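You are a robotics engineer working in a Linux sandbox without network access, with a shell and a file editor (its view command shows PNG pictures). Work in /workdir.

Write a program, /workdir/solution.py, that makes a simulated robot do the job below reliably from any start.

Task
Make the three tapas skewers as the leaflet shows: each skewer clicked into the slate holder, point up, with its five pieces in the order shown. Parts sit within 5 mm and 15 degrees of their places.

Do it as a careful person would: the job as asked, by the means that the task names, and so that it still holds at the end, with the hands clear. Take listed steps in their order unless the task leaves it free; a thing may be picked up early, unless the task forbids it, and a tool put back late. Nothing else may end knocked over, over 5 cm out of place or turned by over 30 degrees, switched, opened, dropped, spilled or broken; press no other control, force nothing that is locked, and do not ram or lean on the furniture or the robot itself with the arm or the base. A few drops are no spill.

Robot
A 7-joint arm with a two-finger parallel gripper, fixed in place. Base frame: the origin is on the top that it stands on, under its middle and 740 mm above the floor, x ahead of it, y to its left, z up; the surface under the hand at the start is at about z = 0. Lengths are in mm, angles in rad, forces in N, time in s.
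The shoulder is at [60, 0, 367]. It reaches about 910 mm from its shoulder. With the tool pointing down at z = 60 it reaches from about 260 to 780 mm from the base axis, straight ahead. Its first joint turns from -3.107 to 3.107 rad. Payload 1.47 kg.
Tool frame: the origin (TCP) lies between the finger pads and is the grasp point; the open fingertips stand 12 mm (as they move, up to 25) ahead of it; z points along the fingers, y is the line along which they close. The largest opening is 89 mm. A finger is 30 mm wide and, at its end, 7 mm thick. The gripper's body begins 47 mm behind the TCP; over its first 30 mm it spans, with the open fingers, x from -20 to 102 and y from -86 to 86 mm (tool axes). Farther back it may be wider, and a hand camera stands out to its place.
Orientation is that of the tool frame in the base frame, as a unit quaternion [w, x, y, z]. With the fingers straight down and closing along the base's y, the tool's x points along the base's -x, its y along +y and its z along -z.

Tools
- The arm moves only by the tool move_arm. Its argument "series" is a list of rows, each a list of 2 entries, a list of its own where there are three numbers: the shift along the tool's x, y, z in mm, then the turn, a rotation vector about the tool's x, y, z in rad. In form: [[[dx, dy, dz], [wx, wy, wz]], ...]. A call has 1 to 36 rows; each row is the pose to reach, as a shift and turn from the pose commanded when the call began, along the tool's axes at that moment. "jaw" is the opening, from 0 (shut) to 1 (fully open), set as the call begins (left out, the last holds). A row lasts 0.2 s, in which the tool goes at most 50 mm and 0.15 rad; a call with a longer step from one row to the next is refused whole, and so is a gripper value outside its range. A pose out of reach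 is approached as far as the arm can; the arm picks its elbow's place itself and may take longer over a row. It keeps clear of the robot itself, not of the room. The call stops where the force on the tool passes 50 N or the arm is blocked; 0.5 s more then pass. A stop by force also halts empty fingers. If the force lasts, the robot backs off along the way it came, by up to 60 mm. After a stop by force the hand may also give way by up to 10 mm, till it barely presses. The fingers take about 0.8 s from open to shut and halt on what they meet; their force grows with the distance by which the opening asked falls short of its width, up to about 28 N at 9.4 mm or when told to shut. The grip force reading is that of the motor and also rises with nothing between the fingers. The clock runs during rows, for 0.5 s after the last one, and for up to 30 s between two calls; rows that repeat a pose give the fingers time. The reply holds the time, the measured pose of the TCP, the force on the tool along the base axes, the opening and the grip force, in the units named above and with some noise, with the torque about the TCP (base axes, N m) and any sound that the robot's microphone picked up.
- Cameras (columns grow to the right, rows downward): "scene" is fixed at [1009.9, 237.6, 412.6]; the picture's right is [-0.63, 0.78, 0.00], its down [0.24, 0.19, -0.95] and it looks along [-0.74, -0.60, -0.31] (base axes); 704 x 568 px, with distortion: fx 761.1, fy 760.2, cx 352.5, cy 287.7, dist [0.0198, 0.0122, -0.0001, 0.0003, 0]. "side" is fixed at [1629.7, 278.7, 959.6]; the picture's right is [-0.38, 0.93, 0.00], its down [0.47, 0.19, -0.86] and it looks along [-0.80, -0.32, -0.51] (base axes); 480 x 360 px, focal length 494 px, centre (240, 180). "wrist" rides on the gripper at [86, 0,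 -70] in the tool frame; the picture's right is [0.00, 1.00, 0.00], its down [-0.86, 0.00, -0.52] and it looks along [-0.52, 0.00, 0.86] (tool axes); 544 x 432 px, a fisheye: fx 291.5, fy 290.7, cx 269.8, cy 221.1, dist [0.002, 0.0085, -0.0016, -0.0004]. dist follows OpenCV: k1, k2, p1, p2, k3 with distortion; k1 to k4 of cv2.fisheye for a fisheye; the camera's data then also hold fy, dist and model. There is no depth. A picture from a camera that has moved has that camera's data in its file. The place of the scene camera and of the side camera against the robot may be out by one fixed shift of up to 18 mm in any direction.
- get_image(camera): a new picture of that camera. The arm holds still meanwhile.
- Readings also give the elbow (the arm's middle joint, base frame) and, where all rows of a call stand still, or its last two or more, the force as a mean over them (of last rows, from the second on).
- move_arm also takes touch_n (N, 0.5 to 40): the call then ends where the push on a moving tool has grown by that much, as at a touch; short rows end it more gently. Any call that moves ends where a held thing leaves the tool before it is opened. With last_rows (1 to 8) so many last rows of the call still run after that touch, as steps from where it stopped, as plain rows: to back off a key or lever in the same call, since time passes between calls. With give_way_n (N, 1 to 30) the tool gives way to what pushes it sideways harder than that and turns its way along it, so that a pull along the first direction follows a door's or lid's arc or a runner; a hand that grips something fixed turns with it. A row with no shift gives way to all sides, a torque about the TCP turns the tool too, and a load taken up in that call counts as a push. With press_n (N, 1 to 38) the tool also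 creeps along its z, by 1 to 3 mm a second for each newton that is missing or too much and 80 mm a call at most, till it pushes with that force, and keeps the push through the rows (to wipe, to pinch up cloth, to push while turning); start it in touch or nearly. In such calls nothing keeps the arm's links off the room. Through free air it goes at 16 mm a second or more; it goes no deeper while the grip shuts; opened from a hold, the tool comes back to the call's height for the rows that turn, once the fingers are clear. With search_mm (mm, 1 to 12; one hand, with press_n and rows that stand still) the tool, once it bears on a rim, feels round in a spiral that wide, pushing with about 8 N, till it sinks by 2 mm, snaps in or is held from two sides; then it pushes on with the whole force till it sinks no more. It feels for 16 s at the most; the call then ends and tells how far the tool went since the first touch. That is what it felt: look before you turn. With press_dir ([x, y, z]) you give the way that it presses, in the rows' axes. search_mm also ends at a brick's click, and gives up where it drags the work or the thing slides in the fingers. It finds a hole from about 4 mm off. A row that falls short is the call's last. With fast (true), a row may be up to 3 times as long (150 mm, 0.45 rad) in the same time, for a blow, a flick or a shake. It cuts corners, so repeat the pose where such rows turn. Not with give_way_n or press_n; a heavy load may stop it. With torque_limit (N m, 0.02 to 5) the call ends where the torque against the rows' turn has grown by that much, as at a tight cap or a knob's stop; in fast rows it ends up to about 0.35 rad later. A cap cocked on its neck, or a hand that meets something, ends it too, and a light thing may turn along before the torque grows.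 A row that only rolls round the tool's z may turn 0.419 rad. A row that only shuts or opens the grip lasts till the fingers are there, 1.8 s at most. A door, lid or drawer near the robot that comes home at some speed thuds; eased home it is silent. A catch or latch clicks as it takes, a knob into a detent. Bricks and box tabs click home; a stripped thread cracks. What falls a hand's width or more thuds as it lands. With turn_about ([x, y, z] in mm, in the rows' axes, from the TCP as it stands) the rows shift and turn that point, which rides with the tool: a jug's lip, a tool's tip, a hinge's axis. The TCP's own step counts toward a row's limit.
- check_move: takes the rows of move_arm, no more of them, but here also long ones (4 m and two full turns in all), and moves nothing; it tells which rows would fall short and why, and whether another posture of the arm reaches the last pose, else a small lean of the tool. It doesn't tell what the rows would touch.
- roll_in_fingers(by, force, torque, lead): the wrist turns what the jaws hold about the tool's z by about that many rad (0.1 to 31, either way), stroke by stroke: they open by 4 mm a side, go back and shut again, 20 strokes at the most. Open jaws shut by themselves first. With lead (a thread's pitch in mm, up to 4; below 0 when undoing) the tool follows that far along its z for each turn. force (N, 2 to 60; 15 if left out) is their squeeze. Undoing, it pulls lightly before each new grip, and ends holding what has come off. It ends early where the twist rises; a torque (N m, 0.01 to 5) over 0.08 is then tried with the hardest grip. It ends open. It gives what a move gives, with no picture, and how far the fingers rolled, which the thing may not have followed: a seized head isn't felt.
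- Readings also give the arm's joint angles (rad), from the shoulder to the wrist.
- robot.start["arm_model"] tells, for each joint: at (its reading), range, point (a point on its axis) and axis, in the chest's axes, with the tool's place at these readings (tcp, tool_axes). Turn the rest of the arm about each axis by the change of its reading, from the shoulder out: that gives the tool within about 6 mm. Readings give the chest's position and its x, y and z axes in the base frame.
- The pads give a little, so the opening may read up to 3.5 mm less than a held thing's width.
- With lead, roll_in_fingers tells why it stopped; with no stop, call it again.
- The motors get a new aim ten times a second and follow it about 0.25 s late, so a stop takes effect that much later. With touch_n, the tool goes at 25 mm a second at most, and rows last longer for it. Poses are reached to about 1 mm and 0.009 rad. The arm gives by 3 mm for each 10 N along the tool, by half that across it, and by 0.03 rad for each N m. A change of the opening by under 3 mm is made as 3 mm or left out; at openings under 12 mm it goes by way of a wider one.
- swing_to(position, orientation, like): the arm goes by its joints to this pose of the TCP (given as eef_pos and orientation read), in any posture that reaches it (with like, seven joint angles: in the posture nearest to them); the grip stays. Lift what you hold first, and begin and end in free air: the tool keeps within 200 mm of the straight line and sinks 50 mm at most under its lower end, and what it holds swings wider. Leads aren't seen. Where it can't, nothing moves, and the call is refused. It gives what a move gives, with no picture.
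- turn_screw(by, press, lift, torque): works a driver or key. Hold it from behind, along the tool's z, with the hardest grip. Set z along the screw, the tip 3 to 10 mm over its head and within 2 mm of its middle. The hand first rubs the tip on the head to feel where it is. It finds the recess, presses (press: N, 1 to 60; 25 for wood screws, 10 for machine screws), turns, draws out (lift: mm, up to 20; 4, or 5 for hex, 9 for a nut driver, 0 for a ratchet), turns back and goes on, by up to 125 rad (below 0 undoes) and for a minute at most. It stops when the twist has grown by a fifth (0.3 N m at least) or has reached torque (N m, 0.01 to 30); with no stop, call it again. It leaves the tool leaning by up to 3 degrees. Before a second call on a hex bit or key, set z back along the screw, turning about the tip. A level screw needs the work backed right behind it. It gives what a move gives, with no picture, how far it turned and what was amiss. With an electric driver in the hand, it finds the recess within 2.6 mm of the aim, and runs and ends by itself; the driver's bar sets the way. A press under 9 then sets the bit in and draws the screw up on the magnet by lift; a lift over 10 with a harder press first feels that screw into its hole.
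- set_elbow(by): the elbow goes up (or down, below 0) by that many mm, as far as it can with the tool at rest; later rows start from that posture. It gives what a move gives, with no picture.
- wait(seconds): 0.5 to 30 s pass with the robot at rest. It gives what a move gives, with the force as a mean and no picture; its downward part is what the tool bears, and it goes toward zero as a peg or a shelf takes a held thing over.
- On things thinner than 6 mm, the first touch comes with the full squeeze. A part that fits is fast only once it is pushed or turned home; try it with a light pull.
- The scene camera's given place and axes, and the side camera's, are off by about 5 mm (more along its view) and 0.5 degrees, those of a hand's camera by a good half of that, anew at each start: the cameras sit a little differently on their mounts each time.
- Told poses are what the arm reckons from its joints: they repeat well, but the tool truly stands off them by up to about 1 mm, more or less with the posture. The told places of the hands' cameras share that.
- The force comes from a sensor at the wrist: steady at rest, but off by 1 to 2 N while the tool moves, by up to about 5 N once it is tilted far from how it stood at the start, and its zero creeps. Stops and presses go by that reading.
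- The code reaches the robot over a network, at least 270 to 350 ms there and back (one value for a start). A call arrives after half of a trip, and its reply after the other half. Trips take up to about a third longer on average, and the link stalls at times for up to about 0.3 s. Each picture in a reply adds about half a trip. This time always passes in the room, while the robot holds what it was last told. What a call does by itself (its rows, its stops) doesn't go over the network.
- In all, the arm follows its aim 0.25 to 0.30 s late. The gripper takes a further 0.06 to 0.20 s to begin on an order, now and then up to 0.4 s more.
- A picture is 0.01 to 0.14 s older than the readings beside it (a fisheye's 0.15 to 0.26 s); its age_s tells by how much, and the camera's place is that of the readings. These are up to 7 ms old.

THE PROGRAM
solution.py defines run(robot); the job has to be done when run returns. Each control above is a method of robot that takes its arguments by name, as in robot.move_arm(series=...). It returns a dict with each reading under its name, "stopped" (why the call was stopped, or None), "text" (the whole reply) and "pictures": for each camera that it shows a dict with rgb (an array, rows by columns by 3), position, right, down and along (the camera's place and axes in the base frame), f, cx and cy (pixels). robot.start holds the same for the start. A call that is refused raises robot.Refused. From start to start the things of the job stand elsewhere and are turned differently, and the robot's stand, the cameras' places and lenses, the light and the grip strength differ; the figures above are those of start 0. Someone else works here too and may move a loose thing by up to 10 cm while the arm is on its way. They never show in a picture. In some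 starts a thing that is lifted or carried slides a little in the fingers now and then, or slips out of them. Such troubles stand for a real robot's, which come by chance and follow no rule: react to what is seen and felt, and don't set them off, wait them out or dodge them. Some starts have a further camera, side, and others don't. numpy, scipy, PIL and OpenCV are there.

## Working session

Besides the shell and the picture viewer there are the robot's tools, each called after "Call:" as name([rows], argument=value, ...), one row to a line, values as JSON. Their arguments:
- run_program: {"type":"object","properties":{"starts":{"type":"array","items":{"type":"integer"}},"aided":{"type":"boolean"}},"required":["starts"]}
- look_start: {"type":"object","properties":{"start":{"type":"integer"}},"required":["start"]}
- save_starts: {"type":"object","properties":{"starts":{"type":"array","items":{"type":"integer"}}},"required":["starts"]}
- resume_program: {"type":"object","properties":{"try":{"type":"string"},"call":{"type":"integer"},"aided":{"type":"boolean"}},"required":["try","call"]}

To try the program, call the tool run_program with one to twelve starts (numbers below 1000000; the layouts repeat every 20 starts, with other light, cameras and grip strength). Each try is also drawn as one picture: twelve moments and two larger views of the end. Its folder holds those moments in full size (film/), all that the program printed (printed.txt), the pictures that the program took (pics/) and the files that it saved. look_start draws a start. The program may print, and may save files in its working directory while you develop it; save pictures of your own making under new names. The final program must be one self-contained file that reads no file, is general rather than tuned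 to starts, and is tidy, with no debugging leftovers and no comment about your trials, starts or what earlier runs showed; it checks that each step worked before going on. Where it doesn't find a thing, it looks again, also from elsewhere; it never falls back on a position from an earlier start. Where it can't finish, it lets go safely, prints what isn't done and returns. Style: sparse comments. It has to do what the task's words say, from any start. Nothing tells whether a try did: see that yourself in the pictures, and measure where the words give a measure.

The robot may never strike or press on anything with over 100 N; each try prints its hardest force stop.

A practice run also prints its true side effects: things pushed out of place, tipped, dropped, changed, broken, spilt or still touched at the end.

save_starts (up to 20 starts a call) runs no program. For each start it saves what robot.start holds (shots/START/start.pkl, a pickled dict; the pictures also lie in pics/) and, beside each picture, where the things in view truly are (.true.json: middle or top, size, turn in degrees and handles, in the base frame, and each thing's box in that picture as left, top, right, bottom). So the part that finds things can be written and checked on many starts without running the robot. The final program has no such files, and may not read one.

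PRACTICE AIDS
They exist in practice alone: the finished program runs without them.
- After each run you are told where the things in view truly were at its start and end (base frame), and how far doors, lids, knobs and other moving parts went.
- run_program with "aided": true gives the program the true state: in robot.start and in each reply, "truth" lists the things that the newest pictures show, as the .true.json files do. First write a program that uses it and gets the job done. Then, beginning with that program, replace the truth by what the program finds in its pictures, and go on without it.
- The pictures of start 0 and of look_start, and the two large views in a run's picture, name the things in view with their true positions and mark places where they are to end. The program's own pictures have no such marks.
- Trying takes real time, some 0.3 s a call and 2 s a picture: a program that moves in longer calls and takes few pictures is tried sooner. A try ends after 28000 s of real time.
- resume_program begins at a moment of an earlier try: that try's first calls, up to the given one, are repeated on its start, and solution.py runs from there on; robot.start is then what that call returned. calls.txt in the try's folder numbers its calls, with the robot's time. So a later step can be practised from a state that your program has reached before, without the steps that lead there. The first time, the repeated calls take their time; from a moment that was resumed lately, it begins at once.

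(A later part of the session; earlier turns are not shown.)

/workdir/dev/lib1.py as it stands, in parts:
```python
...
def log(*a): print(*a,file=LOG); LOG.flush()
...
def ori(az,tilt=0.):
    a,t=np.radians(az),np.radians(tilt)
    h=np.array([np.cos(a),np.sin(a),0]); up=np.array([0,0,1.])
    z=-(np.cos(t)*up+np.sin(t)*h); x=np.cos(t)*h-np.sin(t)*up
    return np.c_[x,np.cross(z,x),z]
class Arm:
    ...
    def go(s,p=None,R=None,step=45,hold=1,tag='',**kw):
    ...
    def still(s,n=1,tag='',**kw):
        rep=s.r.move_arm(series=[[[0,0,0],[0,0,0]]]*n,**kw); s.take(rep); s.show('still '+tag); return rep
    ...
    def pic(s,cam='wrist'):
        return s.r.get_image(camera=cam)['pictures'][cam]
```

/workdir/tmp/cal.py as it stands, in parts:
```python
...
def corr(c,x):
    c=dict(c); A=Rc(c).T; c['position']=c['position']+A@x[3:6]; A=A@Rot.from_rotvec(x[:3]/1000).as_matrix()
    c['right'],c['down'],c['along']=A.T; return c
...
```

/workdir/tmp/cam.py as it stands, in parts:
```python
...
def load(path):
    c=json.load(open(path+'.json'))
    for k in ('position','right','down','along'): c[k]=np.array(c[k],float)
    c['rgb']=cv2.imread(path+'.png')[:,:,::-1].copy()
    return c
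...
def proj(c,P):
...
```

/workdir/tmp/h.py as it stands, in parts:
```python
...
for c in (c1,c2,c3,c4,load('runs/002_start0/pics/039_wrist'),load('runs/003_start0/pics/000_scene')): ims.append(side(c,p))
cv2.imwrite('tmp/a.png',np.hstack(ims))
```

```bash
cd /workdir; ls runs/005_start0; cat runs/005_start0/log.txt | sed 's/ T \[[^]]*\]//; s/ q \[[^]]*\]//' | cut -c1-330
```

```text
calls.txt
film
film.png
log.txt
pics
printed.txt
solution.py
swing t 3.1 p [ 470.5 -385.4  300.3] err [-0.1 -0.1  0.3] [ 1. -1. -6.] F [0.0, -0.2, 0.4] o 88.9 0.0  
go  t 4.6 p [ 470.6 -385.4  239.4] err [ 0.  -0.1 -0.6] [-0. -3.  1.] F [0.2, 0.1, 0.2] o 22.4 0.1  
go  t 6.8 p [ 470.2 -385.4  133.4] err [-0.4 -0.1  0.4] [0. 0. 1.] F [0.2, 0.1, 0.1] o 22.4 0.1  
still close t 9.3 p [ 470.2 -385.3  133.7] err [-0.4  0.   0.7] [-6.  6.  1.] F [0.4, -0.1, 0.2] o 3.1 24.7  ['mean force: [0.24, 0.0, 0.21]']
go lift t 11.5 p [ 470.4 -385.4  159.4] err [-0.2 -0.1 -0.6] [-0. -3.  3.] F [0.2, -0.2, 0.1] o 3.1 24.7  
go  t 13.5 p [ 471.  -385.9  330.1] err [ 0.4 -0.6  0.1] [6. 3. 3.] F [0.2, 0.0, 0.2] o 3.1 24.9  
go  t 15.9 p [ 346.8 -279.8  329.4] err [ 0.4  0.5 -0.6] [ 1. -4. -6.] F [0.2, 0.0, 0.1] o 3.1 25.2  
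go  t 17.8 p [ 345.8 -281.1  168.2] err [-0.6 -0.8  0.2] [-1. -4.  3.] F [0.3, 0.1, 0.2] o 3.1 24.9  
go touch t 21.3 p [ 346.1 -280.8  144.6] err [-0.3 -0.5 19.6] [-7.  4.  3.] F [0.2, -0.2, 1.1] o 3.1 25.3 stopped in row 8: the force on the tool changed by as much as was asked; the commanded pose now lies on the row's line, as far along as the tool got ["stopped in row 8: the force on the tool changed by as much as was asked; 
still press15 t 24.7 p [ 347.6 -283.4  142.1] err [ 1.2 -3.1 17.1] [-4.  7.  0.] F [-2.2, -0.3, 13.9] o 3.1 24.6  ['mean force: [-2.04, -0.02, 12.87]']
still press25 t 27.6 p [ 347.6 -283.5  129.3] err [ 1.2 -3.2  4.3] [-13.  10.   0.] F [-6.4, 4.7, 26.7] o 3.1 24.6  ['mean force: [-4.24, 1.86, 20.11]', 'heard: snap']
still press36 t 30.5 p [ 347.8 -283.9  129.1] err [ 1.4 -3.6  4.1] [-8. 11.  1.] F [-7.8, 7.5, 37.5] o 3.1 24.7  ['mean force: [-7.68, 7.55, 35.54]']
go pull t 33.3 p [ 346.4 -283.7  129.3] err [-1.4  0.2 -9.8] [-7. -1. -3.] F [-4.0, 1.1, 15.1] o 3.1 24.6  
still open t 36.3 p [ 346.3 -283.2  130. ] err [-1.5  0.7 -9.1] [-10.  -4.  -3.] F [0.0, 0.0, 0.7] o 26.8 0.0  ['mean force: [-0.03, 0.35, 0.55]']
go  t 38.6 p [ 345.3 -279.7  252.8] err [-1.1  0.6 -7.2] [14. -0.  0.] F [0.1, 0.2, 0.2] o 26.8 0.1  
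go  t 41.4 p [ 551.8 -385.1  239.1] err [ 1.2  0.2 -0.9] [4. 4. 0.] F [0.0, 0.1, 0.0] o 22.1 0.0  
go  t 43.7 p [ 550.  -385.5  133.7] err [-0.6 -0.2  0.7] [ 3. -0.  0.] F [0.0, -0.1, 0.1] o 22.1 0.1  
still close t 46.1 p [ 549.9 -385.6  134.2] err [-0.7 -0.3  1.2] [-7. -4.  0.] F [0.0, -0.1, 0.4] o 3.1 24.8  ['mean force: [-0.01, -0.06, 0.24]']
go lift t 48.4 p [ 551.8 -385.1  159.8] err [ 1.2  0.2 -0.2] [ 1. -1.  0.] F [0.2, -0.1, 0.0] o 3.1 24.5  
go  t 50.7 p [ 550.  -386.3  330.7] err [-0.6 -1.   0.7] [ 1. -1.  0.] F [0.2, -0.1, -0.2] o 3.1 25.0  
go  t 53.7 p [ 275.2 -280.8  330. ] err [-0.8 -0.5  0. ] [ 1. -1. -1.] F [0.1, 0.0, -0.2] o 3.1 24.6  
go  t 55.6 p [ 275.9 -280.4  167.3] err [-0.1 -0.1 -0.7] [1. 4. 1.] F [0.0, 0.0, 0.0] o 3.1 24.7  
go touch t 59.0 p [ 276.5 -280.6  145.2] err [ 0.5 -0.3 20.2] [0. 3. 1.] F [0.0, -0.4, 1.1] o 3.1 24.8 stopped in row 8: the force on the tool changed by as much as was asked; the commanded pose now lies on the row's line, as far along as the tool got ["stopped in row 8: the force on the tool changed by as much as was asked; the
still press15 t 62.6 p [ 277.4 -282.7  141.7] err [ 1.4 -2.4 16.7] [-4.  7.  0.] F [-3.0, 0.8, 13.5] o 3.1 25.2  ['mean force: [-2.36, 0.61, 12.5]', 'heard: snap']
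still press25 t 65.5 p [ 277.3 -283.7  129.6] err [ 1.3 -3.4  4.6] [ 1. 10.  3.] F [-4.5, 2.9, 24.0] o 3.1 24.8  ['mean force: [-3.89, 1.86, 19.73]']
still press36 t 68.4 p [ 278.1 -284.4  129.3] err [ 2.1 -4.1  4.3] [ 4. 13.  0.] F [-6.9, 4.8, 35.9] o 3.1 25.2  ['mean force: [-6.74, 5.15, 35.23]']
go pull t 71.0 p [ 276.8 -282.8  129.5] err [-1.3  1.6 -9.8] [-8.  0.  0.] F [-3.7, -0.7, 12.1] o 3.1 24.7  
still open t 73.3 p [ 276.5 -282.8  129.9] err [-1.6  1.6 -9.4] [-7. -1.  0.] F [0.2, 0.0, 0.7] o 26.8 0.1  ['mean force: [0.03, -0.04, 0.81]']
go  t 75.5 p [ 274.2 -277.9  254.2] err [-1.8  2.4 -5.8] [  6. -14.   0.] F [0.2, -0.1, -0.1] o 26.8 0.2  
go  t 79.2 p [ 631.3 -384.7  239.6] err [ 0.6  0.6 -0.4] [-8.  0.  6.] F [0.4, -0.1, 0.1] o 22.1 0.0  
go  t 81.6 p [ 630.  -384.5  133. ] err [-0.7  0.8  0. ] [ 3. -0. -6.] F [0.3, -0.1, 0.0] o 22.1 0.1  
still close t 84.0 p [ 630.  -384.5  132.8] err [-0.7  0.8 -0.2] [ 3. -0. -6.] F [0.3, -0.1, -0.1] o 3.1 25.2  ['mean force: [0.29, -0.08, -0.06]']
go lift t 86.3 p [ 631.  -385.7  160.7] err [ 0.3 -0.4  0.7] [ 3. -0.  3.] F [0.3, 0.0, -0.4] o 3.1 24.2  
go  t 88.3 p [ 631.  -384.9  330. ] err [0.3 0.4 0. ] [ 0.  3. -3.] F [0.1, -0.2, -0.1] o 3.1 24.7  
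go  t 92.2 p [ 205.4 -281.9  329.2] err [-0.2 -1.6 -0.8] [1. 1. 3.] F [0.3, 0.0, -0.3] o 3.1 24.5  
go  t 94.1 p [ 205.5 -279.7  167.9] err [-0.1  0.6 -0.1] [0. 3. 3.] F [0.1, -0.1, -0.1] o 3.1 24.7  
go touch t 97.8 p [ 205.9 -280.9  143.7] err [ 0.3 -0.6 18.7] [-1.  1.  0.] F [-0.1, -0.3, 0.6] o 3.1 24.9 stopped in row 8: the force on the tool changed by as much as was asked; the commanded pose now lies on the row's line, as far along as the tool got ["stopped in row 8: the force on the tool changed by as much as was asked;
still press15 t 101.2 p [ 206.3 -283.3  137.8] err [ 0.7 -3.  12.8] [-1. -1. -3.] F [-2.7, 1.2, 13.5] o 3.1 25.1  ['mean force: [-2.46, 1.01, 12.54]', 'heard: snap']
still press25 t 104.1 p [ 206.7 -283.8  129.5] err [ 1.1 -3.5  4.5] [ 0.  3. -3.] F [-4.9, 2.9, 24.5] o 3.1 24.9  ['mean force: [-4.29, 2.44, 20.99]']
still press36 t 107.0 p [ 206.9 -285.   129.3] err [ 1.3 -4.7  4.3] [ 4.  1. -3.] F [-5.8, 6.6, 36.1] o 3.1 24.5  ['mean force: [-5.6, 6.57, 35.62]']
go pull t 109.5 p [ 206.5 -284.1  129.6] err [-0.4  0.9 -9.7] [-4. -1. -3.] F [-1.0, 0.2, 1.8] o 3.1 25.0 stopped in row 5: the force on the tool changed by as much as was asked; the commanded pose now lies on the row's line, as far along as the tool got ["stopped in row 5: the force on the tool changed by as much as was asked; 
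still open t 111.4 p [ 206.5 -284.   129.9] err [-0.4  1.  -9.4] [-4. -1. -1.] F [-0.5, 1.0, 1.0] o 26.8 0.0  ['mean force: [-0.57, 0.8, 1.03]']
go  t 113.7 p [ 205.5 -281.   259.2] err [-0.1 -0.7 -0.8] [ 0.  3. -3.] F [0.2, 0.1, -0.1] o 26.8 0.1  
```

View /workdir/runs/005_start0/film.png

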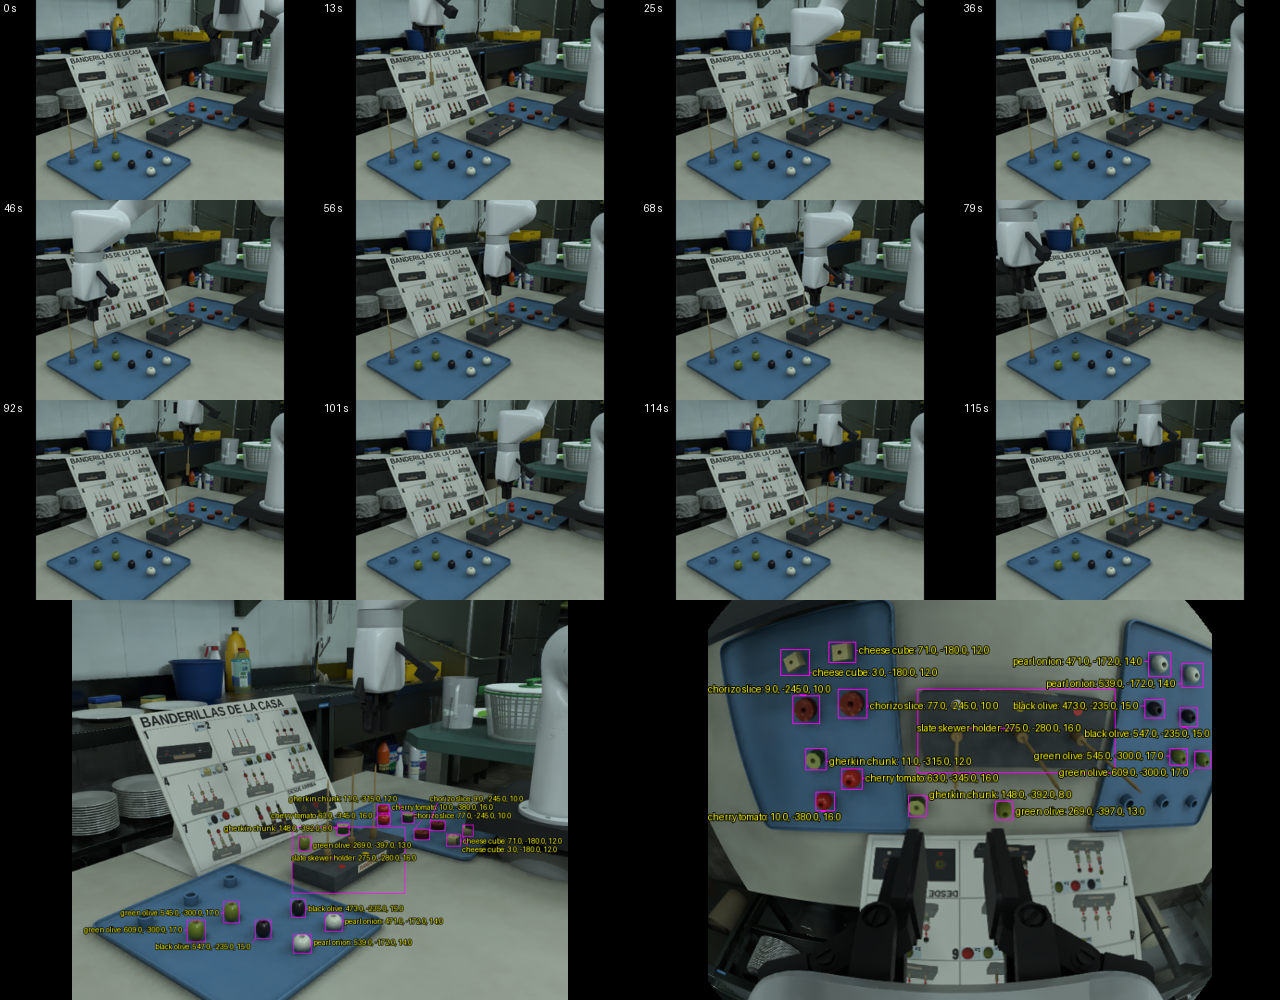

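```bash
cd /workdir; ls runs/005_start0/pics/*.png | xargs -n1 basename | tr '\n' ' '; cat > tmp/h3.py <<'E'
import sys,glob; sys.path.insert(0,'tmp'); sys.path.insert(0,'dev')
from cal import *
x=np.array([-5.76,1.29,5.7,1.81,1.9,1.58])
fs=sorted(glob.glob('runs/005_start0/pics/*wrist.png'))[1:]
ims=[cv2.resize(cv2.convertScaleAbs(cv2.imread(f)[90:410,180:360],alpha=1.8),None,fx=1.2,fy=1.2,interpolation=cv2.INTER_CUBIC) for f in fs[:8]]
def side(c,p,S=4,w=18,z0=20,z1=190):
    d=p[:2]-c['position'][:2]; d/=np.linalg.norm(d); e=np.array([-d[1],d[0],0])
    u,v=np.meshgrid(np.arange(-w*S,w*S)/S,z1-np.arange(0,(z1-z0)*S)/S)
    G=np.array([p[0],p[1],0])+u[...,None]*e+v[...,None]*[0,0,1]
    m=proj(c,G).astype(np.float32)
    im=cv2.convertScaleAbs(cv2.remap(c['rgb'][:,:,::-1],m[...,0],m[...,1],cv2.INTER_CUBIC),alpha=1.8)
    for z in range(0,z1,10):
        cv2.putText(im,str(z),(0,(z1-z)*S+4),0,0.4,(0,0,255))
        for x in (-5,0,5): cv2.circle(im,((w+x)*S,(z1-z)*S),1,(0,0,255),-1)
    return im
row=[]
for f in (fs[8],fs[17],fs[26]):
    c=corr(load(f[:-4]),x)
    for hx in (346.4,276,205.6): row.append(side(c,np.array([hx,-280.3,0])))
c=load(sorted(glob.glob('runs/005_start0/pics/*scene.png'))[-1][:-4])
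for hx in (346.4,276,205.6): row.append(side(c,np.array([hx,-280.3,0])))
cv2.imwrite('tmp/a.png',np.vstack([np.hstack(ims),np.hstack(row)]))
E
python3 tmp/h3.py
```

```text
000_scene.png 000_side.png 000_wrist.png 003_wrist.png 006_wrist.png 008_wrist.png 012_wrist.png 015_wrist.png 016_scene.png 018_wrist.png 024_wrist.png 028_wrist.png 030_wrist.png 033_wrist.png 035_wrist.png 037_wrist.png 041_wrist.png 045_wrist.png 046_scene.png 048_wrist.png 054_wrist.png 057_wrist.png 060_wrist.png 063_wrist.png 065_wrist.png 067_wrist.png 071_wrist.png 075_wrist.png 076_scene.png 078_wrist.png 084_wrist.png 087_wrist.png 090_wrist.png 091_scene.png 
```

View /workdir/tmp/a.png

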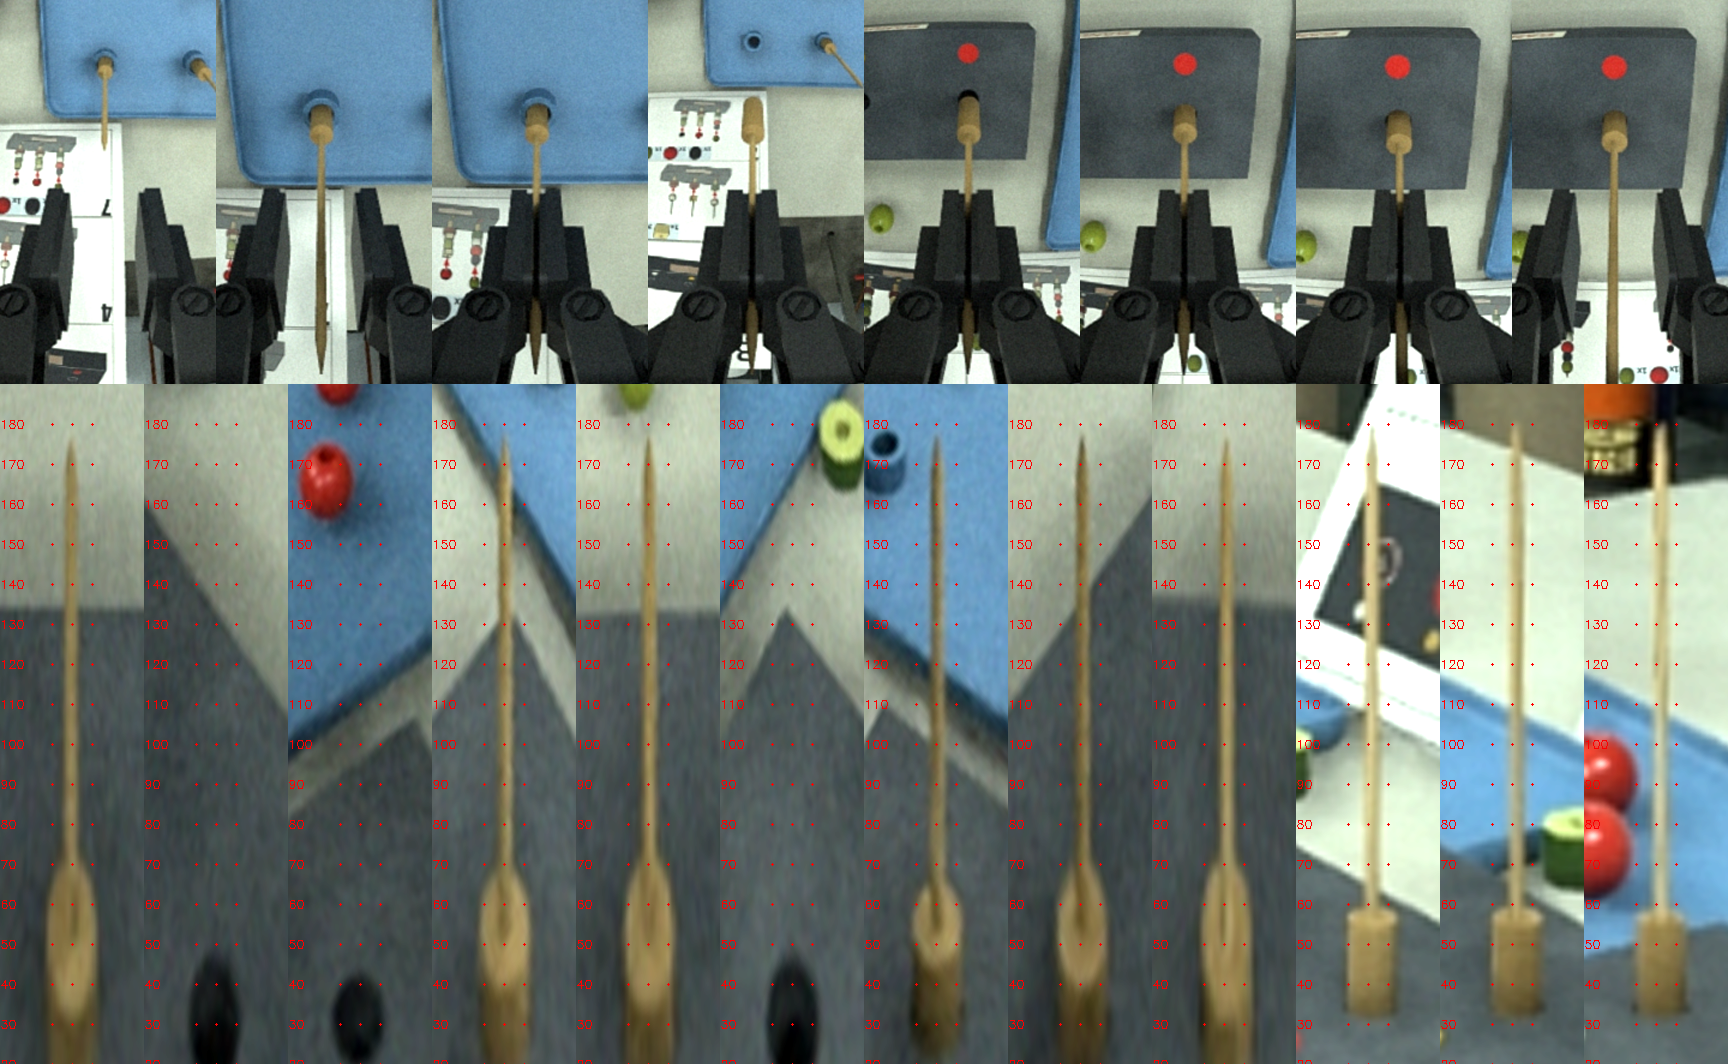

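```bash
cd /workdir; cat > dev/e5.py <<'E'
def tr(a,name,near):
    T=[t for t in a.last.get('truth',[]) if name in t['name']]
    if T:
        t=min(T,key=lambda t:np.linalg.norm(np.array(t['centre'])-near)); log('   truth',t['name'],t['centre'],t['yaw'],t['tilt'])
def run(robot):
    a=Arm(robot)
    C=np.array([-13.9,0,26.])
    def at(p,R): return np.array(p,float)-R@C
    Rh=ori(90,-40)
    a.go([275,-280,320],jaw=0.55)
    a.go([275,-280,300],Rh)
    for name,P,w,az,hx,zb in (('chorizo',[78,-245.3],31,90,276.0,53),('cheese',[72,-180.3],20,90,276.0,65),('onion',[472,-172.3],24,90,205.6,53),('black',[474,-235.3],21,90,346.4,53),('tomato',[64,-345.3],27,45,346.4,75)):
        R=ori(az,-40)
        a.go(at(P+[230],R),R,jaw=(w+20)/89); a.pic()
        a.go(at(P+[50],R),R); a.pic()
        a.go(at(P+[12],R),R)
        a.go(at(P+[-2],R),R,step=1.5,touch_n=1.5,tag='touch'); log('   corner',a.p+a.R@C)
        a.go(at(P+[(a.p+a.R@C)[2]+1.5],R),R); a.pic()
        a.still(2,jaw=(w-2.5)/89,tag='close'); tr(a,name,a.p); a.pic()
        a.go(at(P+[230],R),R); a.pic(); tr(a,name,a.p)
        a.go(at([hx,-280.3,230],Rh),Rh)
        a.go(at([hx,-280.3,184],Rh),Rh); a.pic(); a.pic('scene'); tr(a,name,a.p)
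        a.go(at([hx,-280.3,150],Rh),Rh,step=4,touch_n=2.5,tag='thread'); a.pic()
        if not a.last['stopped']:
            a.go(at([hx,-280.3,zb+5],Rh),Rh,step=5,touch_n=4,tag='down'); a.pic(); a.pic('scene'); tr(a,name,a.p)
        a.still(2,jaw=(w+16)/89,tag='open'); tr(a,name,a.p); a.pic()
        a.go(at([hx,-280.3,230],Rh),Rh)
    a.pic('scene')
E
cat dev/lib1.py dev/e5.py > solution.py; tail -2 runs/005_start0/calls.txt
```

```text
73 114.0 s get_image
74 114.6 s get_image
```

Call:
resume_program(try="005_start0", call=74, aided=true)

```text
start 0: the program ran to its end; ended at 289 s after 120 calls; force stops 0; side effects: none; picture: runs/006_start0/film.png
truly, at the start (base frame, mm): slate skewer holder middle [275.0, -280.0, 16.0], turned 180.0 degrees; gherkin chunk middle [148.0, -392.0, 8.0], turned 160.0 degrees; pearl onion middle [471.0, -172.0, 14.0], turned 180.0 degrees; cherry tomato middle [63.0, -345.0, 16.0], turned 139.0 degrees; black olive middle [473.0, -235.0, 15.0], turned 180.0 degrees; green olive middle [269.0, -397.0, 13.0], turned 99.0 degrees; chorizo slice middle [77.0, -245.0, 10.0], turned 180.0 degrees; cheese cube middle [71.0, -180.0, 12.0], turned 180.0 degrees; green olive middle [545.0, -300.0, 17.0], turned -163.0 degrees; cheese cube middle [3.0, -180.0, 12.0], turned -163.0 degrees; cherry tomato middle [10.0, -380.0, 16.0], turned -163.0 degrees; chorizo slice middle [9.0, -245.0, 10.0], turned -163.0 degrees; pearl onion middle [539.0, -172.0, 14.0], turned -163.0 degrees; gherkin chunk middle [11.0, -315.0, 12.0], turned -163.0 degrees; green olive middle [609.0, -300.0, 17.0], turned -146.0 degrees; black olive middle [547.0, -235.0, 15.0], turned -163.0 degrees
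truly, at the end (base frame, mm): slate skewer holder middle [275.0, -280.0, 16.0], turned 180.0 degrees; gherkin chunk middle [148.0, -392.0, 8.0], turned 160.0 degrees; pearl onion middle [205.0, -280.0, 64.0], turned -180.0 degrees; cherry tomato middle [344.0, -280.0, 88.0], turned -157.0 degrees; black olive middle [345.0, -281.0, 65.0], turned -179.0 degrees; green olive middle [269.0, -397.0, 13.0], turned 99.0 degrees; chorizo slice middle [274.0, -280.0, 60.0], turned -179.0 degrees; cheese cube middle [275.0, -281.0, 74.0], turned -169.0 degrees; green olive middle [545.0, -300.0, 17.0], turned -163.0 degrees; cheese cube middle [-1.0, -180.0, 12.0], turned -163.0 degrees; cherry tomato middle [6.0, -380.0, 16.0], turned -163.0 degrees; chorizo slice middle [5.0, -245.0, 10.0], turned -163.0 degrees; pearl onion middle [539.0, -172.0, 14.0], turned -163.0 degrees; gherkin chunk middle [7.0, -315.0, 12.0], turned -163.0 degrees; green olive middle [609.0, -300.0, 17.0], turned -146.0 degrees; black olive middle [547.0, -235.0, 15.0], turned -163.0 degrees
```

```bash
cd /workdir; cat runs/006_start0/log.txt | sed 's/ T \[[^]]*\]//; s/ p \[[^]]*\]//; s/the force on the tool changed.*//; s/\[.mean force.*\]//' | cut -c1-200 | grep -v "^go  t"; grep "^go  t" runs/006_start0/log.txt | sed 's/ T \[[^]]*\]//' | head -12
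```

```text
go touch t 128.5 err [-0.1 -0.9  4.8] [-3.  0.  0.] F [0.1, 0.3, 6.2] o 45.2 1.5 q [ 0.8 -0.8 -2.4  2.3 -0.6  1.1 -2.6] stopped in row 10: 
   corner [  77.9 -246.3    2.8]
still close t 132.6 err [ 0.2  0.6 -0.3] [4. 3. 1.] F [0.8, 0.1, 1.6] o 28.9 1.5 q [ 0.8 -0.8 -2.4  2.3 -0.6  1.1 -2.6] stopped in row 2: the held thing left the tool; the commanded pose is now the me
   truth chorizo slice [78.0, -245.0, 10.0] -180.0 0
   truth chorizo slice [77.0, -245.0, 236.0] -180.0 0
   truth chorizo slice [276.0, -281.0, 189.0] -180.0 0
go thread t 143.7 err [ 0.3 -0.3  0.3] [-1.  0. -4.] F [0.9, 0.2, 1.1] o 28.9 0.5 q [ 1.  -0.7 -2.   2.1 -0.2  1.3 -2.4]  
go down t 149.2 err [ 0.  -0.2 -0.6] [-1.  1.  2.] F [0.7, 0.0, 1.3] o 28.9 1.2 q [ 1.2 -0.9 -2.2  2.1 -0.4  1.2 -2.4]  
   truth chorizo slice [275.0, -281.0, 63.0] -180.0 0
still open t 152.0 err [ 0.  -0.1 -0.5] [-1. -0.  4.] F [0.7, -0.1, 1.4] o 46.8 0.0 q [ 1.2 -0.9 -2.2  2.1 -0.4  1.2 -2.4]  
   truth chorizo slice [275.0, -281.0, 60.0] -179.0 0
go touch t 163.8 err [-0.5 -0.3  5.2] [-1.  1.  2.] F [0.7, -0.5, 2.0] o 39.5 0.1 q [ 0.6 -0.8 -2.3  2.5 -0.8  1.  -2.5] stopped in row 8: 
   corner [  71.5 -180.7    3.2]
still close t 167.5 err [-0.5  0.1  0.1] [-1.  1.  2.] F [0.7, 0.3, 2.9] o 20.0 5.1 q [ 0.6 -0.8 -2.3  2.5 -0.8  1.  -2.5]  
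   truth cheese cube [71.0, -179.0, 12.0] -180.0 0
   truth cheese cube [72.0, -179.0, 237.0] -180.0 0
   truth cheese cube [275.0, -280.0, 191.0] 180.0 0
go thread t 178.9 err [ 0.3 -0.  -0.3] [ 6.  4. -2.] F [0.8, -0.2, 1.2] o 20.0 4.7 q [ 1.1 -0.7 -2.1  2.1 -0.2  1.3 -2.4]  
go down t 183.7 err [-0.1 -0.   0.4] [ 0.  0. -1.] F [0.9, -0.2, 1.3] o 20.0 5.0 q [ 1.2 -0.8 -2.2  2.1 -0.3  1.2 -2.4]  
   truth cheese cube [275.0, -280.0, 78.0] 180.0 0
still open t 186.6 err [-0.1 -0.   0.6] [-2.  0.  8.] F [0.7, -0.1, 1.3] o 35.6 0.0 q [ 1.2 -0.8 -2.2  2.1 -0.3  1.2 -2.4]  
   truth cheese cube [275.0, -280.0, 74.0] -180.0 0
go touch t 198.6 err [-0.1 -0.   4.9] [1. 3. 1.] F [0.9, -0.2, 1.2] o 43.7 0.1 q [ 1.7 -1.1 -2.3  1.9 -0.2  0.9 -2.1] stopped in row 8: 
   corner [ 471.8 -172.3    3. ]
still close t 202.1 err [-0.2 -0.1  0.5] [ 0. -9.  1.] F [0.6, 0.0, 1.3] o 23.7 4.2 q [ 1.7 -1.1 -2.3  1.9 -0.2  0.9 -2.1]  
   truth pearl onion [472.0, -172.0, 14.0] 180.0 0
   truth pearl onion [473.0, -172.0, 238.0] 180.0 1
   truth pearl onion [206.0, -280.0, 192.0] -180.0 1
go thread t 214.0 err [ 0.1 -0.3  0.3] [-1.  6. -4.] F [0.8, -0.2, 1.2] o 23.7 3.8 q [ 0.8 -0.6 -2.   2.2 -0.2  1.4 -2.5]  
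go down t 219.5 err [ 0.1 -0.2 -0.1] [-1. -9.  3.] F [0.5, 0.0, 1.1] o 23.7 4.2 q [ 1.  -0.8 -2.2  2.2 -0.4  1.2 -2.5]  
   truth pearl onion [205.0, -280.0, 67.0] -180.0 0
still open t 222.3 err [ 0.1 -0.2  0. ] [-1. -6.  5.] F [0.6, 0.0, 1.2] o 40.0 0.1 q [ 1.  -0.8 -2.2  2.2 -0.4  1.2 -2.5]  
   truth pearl onion [205.0, -280.0, 64.0] -180.0 0
go touch t 234.6 err [ 0.7 -0.5  5.3] [ 2. -3.  4.] F [0.6, 0.0, 1.6] o 40.3 0.1 q [ 1.7 -1.2 -2.3  1.7 -0.3  1.1 -2.2] stopped in row 9: 
   corner [ 474.8 -235.8    3.4]
still close t 238.2 err [-0.1  0.5  0.4] [-4.  3. -5.] F [0.7, 0.1, 1.4] o 20.0 3.9 q [ 1.7 -1.1 -2.3  1.7 -0.3  1.1 -2.1]  
   truth black olive [474.0, -235.0, 15.0] 180.0 0
   truth black olive [473.0, -235.0, 239.0] -180.0 0
   truth black olive [346.0, -281.0, 193.0] -180.0 0
go thread t 248.6 err [-0.1  0.4 -0.1] [-2. -2. -2.] F [0.6, 0.0, 1.1] o 20.0 4.1 q [ 1.2 -0.8 -2.1  1.9 -0.2  1.3 -2.3]  
go down t 254.0 err [ 0.  -0.3  0.2] [ 0. -2.  7.] F [0.2, 0.4, 1.5] o 20.0 3.6 q [ 1.4 -0.9 -2.3  1.9 -0.3  1.2 -2.3]  
   truth black olive [346.0, -281.0, 68.0] -179.0 1
still open t 256.9 err [ 0.  -0.2  0.1] [ 0. -2.  7.] F [0.7, 0.3, 1.3] o 36.4 0.2 q [ 1.4 -0.9 -2.3  1.9 -0.3  1.2 -2.3]  
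   truth black olive [345.0, -281.0, 65.0] -179.0 0
go touch t 269.2 err [-0.2 -0.6  4.8] [2. 5. 3.] F [0.3, 0.5, 1.2] o 46.3 0.1 q [ 0.6 -0.9 -2.4  2.1 -0.2  1.  -2.4] stopped in row 9: 
   corner [  63.6 -345.8    2.8]
still close t 272.7 err [-0.2  0.8  0.6] [-6. -1. -7.] F [0.4, 0.4, 0.5] o 25.5 2.4 q [ 0.6 -0.9 -2.4  2.1 -0.2  1.  -2.4]  
   truth cherry tomato [61.0, -347.0, 16.0] 140.0 0
   truth cherry tomato [61.0, -348.0, 240.0] 141.0 0
   truth cherry tomato [346.0, -284.0, 195.0] -175.0 0
go thread t 284.0 err [0.1 0.3 0.5] [ 2. -4. -1.] F [0.5, 0.1, 1.4] o 24.7 0.0 q [ 1.2 -0.8 -2.1  1.9 -0.2  1.3 -2.3] stopped in row 10: the held thing left the tool; the commanded pose is now the mea
still open t 286.3 err [0.1 0.3 0.8] [ 2. -4. -1.] F [0.7, 0.2, 1.5] o 42.4 0.1 q [ 1.2 -0.8 -2.1  1.9 -0.2  1.3 -2.3]  
   truth cherry tomato [344.0, -280.0, 88.0] -157.0 0
go  t 116.5 p [ 275.6 -280.1  320. ] err [ 0.6 -0.1  0. ] [0. 3. 0.] F [0.0, 0.0, -0.1] o 48.9 0.2 q [-0.7 -0.4 -0.2  2.4 -0.1  1.1 -2.4]  
go  t 118.6 p [ 275.1 -280.3  300.4] err [ 0.1 -0.3  0.4] [-1. -8.  0.] F [1.1, 0.0, 1.6] o 48.9 0.1 q [-0.7  0.2 -0.4  2.   0.3  1.7 -2.8]  
go  t 120.9 p [  77.7 -250.5  259.2] err [-0.3  0.9  0.3] [2. 1. 0.] F [1.1, -0.2, 1.4] o 52.0 0.1 q [-0.5 -0.1 -1.   2.3 -0.   1.6 -3.1]  
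go  t 123.8 p [  77.2 -251.8   78. ] err [-0.8 -0.4 -0.9] [5. 4. 1.] F [0.9, 0.2, 1.4] o 52.0 0.1 q [ 0.7 -0.7 -2.3  2.4 -0.5  1.2 -2.7]  
go  t 125.7 p [  78.4 -251.5   41.7] err [ 0.4 -0.1  0.8] [-5. -4.  2.] F [0.8, 0.1, 1.2] o 52.0 0.1 q [ 0.7 -0.8 -2.3  2.3 -0.6  1.1 -2.6]  
go  t 129.9 p [  77.9 -250.6   32.4] err [-0.1  0.8 -0.8] [-4. -2.  1.] F [1.0, 0.0, 1.4] o 50.7 0.0 q [ 0.8 -0.8 -2.4  2.3 -0.6  1.1 -2.6]  
go  t 135.5 p [  77.8 -251.2  258.8] err [-0.2  0.2 -0.1] [2. 1. 2.] F [0.7, -0.1, 1.1] o 28.9 1.5 q [ 0.  -0.4 -1.5  2.3 -0.3  1.6 -2.8]  
go  t 138.2 p [ 275.9 -286.9  259.2] err [-0.1 -0.5  0.3] [ 0.  1. -4.] F [0.4, 0.2, 1.1] o 28.9 1.0 q [ 0.9 -0.6 -1.9  2.  -0.1  1.5 -2.4]  
go  t 139.7 p [ 276.4 -286.2  212.5] err [ 0.4  0.2 -0.4] [-1. -0.  4.] F [1.0, -0.1, 1.3] o 28.9 0.9 q [ 1.  -0.7 -2.   2.1 -0.2  1.4 -2.4]  
go  t 154.5 p [ 275.4 -286.2  259.3] err [-0.6  0.2  0.4] [-1. -3. -5.] F [0.7, 0.0, 1.3] o 46.8 0.1 q [ 0.9 -0.6 -1.9  2.  -0.1  1.5 -2.4]  
go  t 156.8 p [  71.7 -187.   258.9] err [-0.3 -0.6  0. ] [ 2. -2.  1.] F [0.9, -0.1, 1.2] o 39.5 0.1 q [-0.3 -0.7 -1.2  2.5 -0.3  1.6 -2.6]  
go  t 159.4 p [  71.8 -187.    79.2] err [-0.2 -0.6  0.3] [ 4. -0.  0.] F [0.9, -0.1, 1.4] o 39.5 0.0 q [ 0.4 -0.7 -2.1  2.6 -0.6  1.1 -2.6]  
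```

```bash
cd /workdir; python3 - <<'E'
import cv2,glob,numpy as np
fs=sorted(glob.glob('runs/006_start0/pics/*wrist.png'))[1:]
print(len(fs))
ims=[cv2.convertScaleAbs(cv2.imread(f)[190:400,170:370],alpha=1.5) for f in fs]
while len(ims)%9: ims.append(ims[0]*0)
cv2.imwrite('tmp/a.png',np.vstack([np.hstack(ims[i:i+9]) for i in range(0,len(ims),9)]))
E
```

```text
43
```

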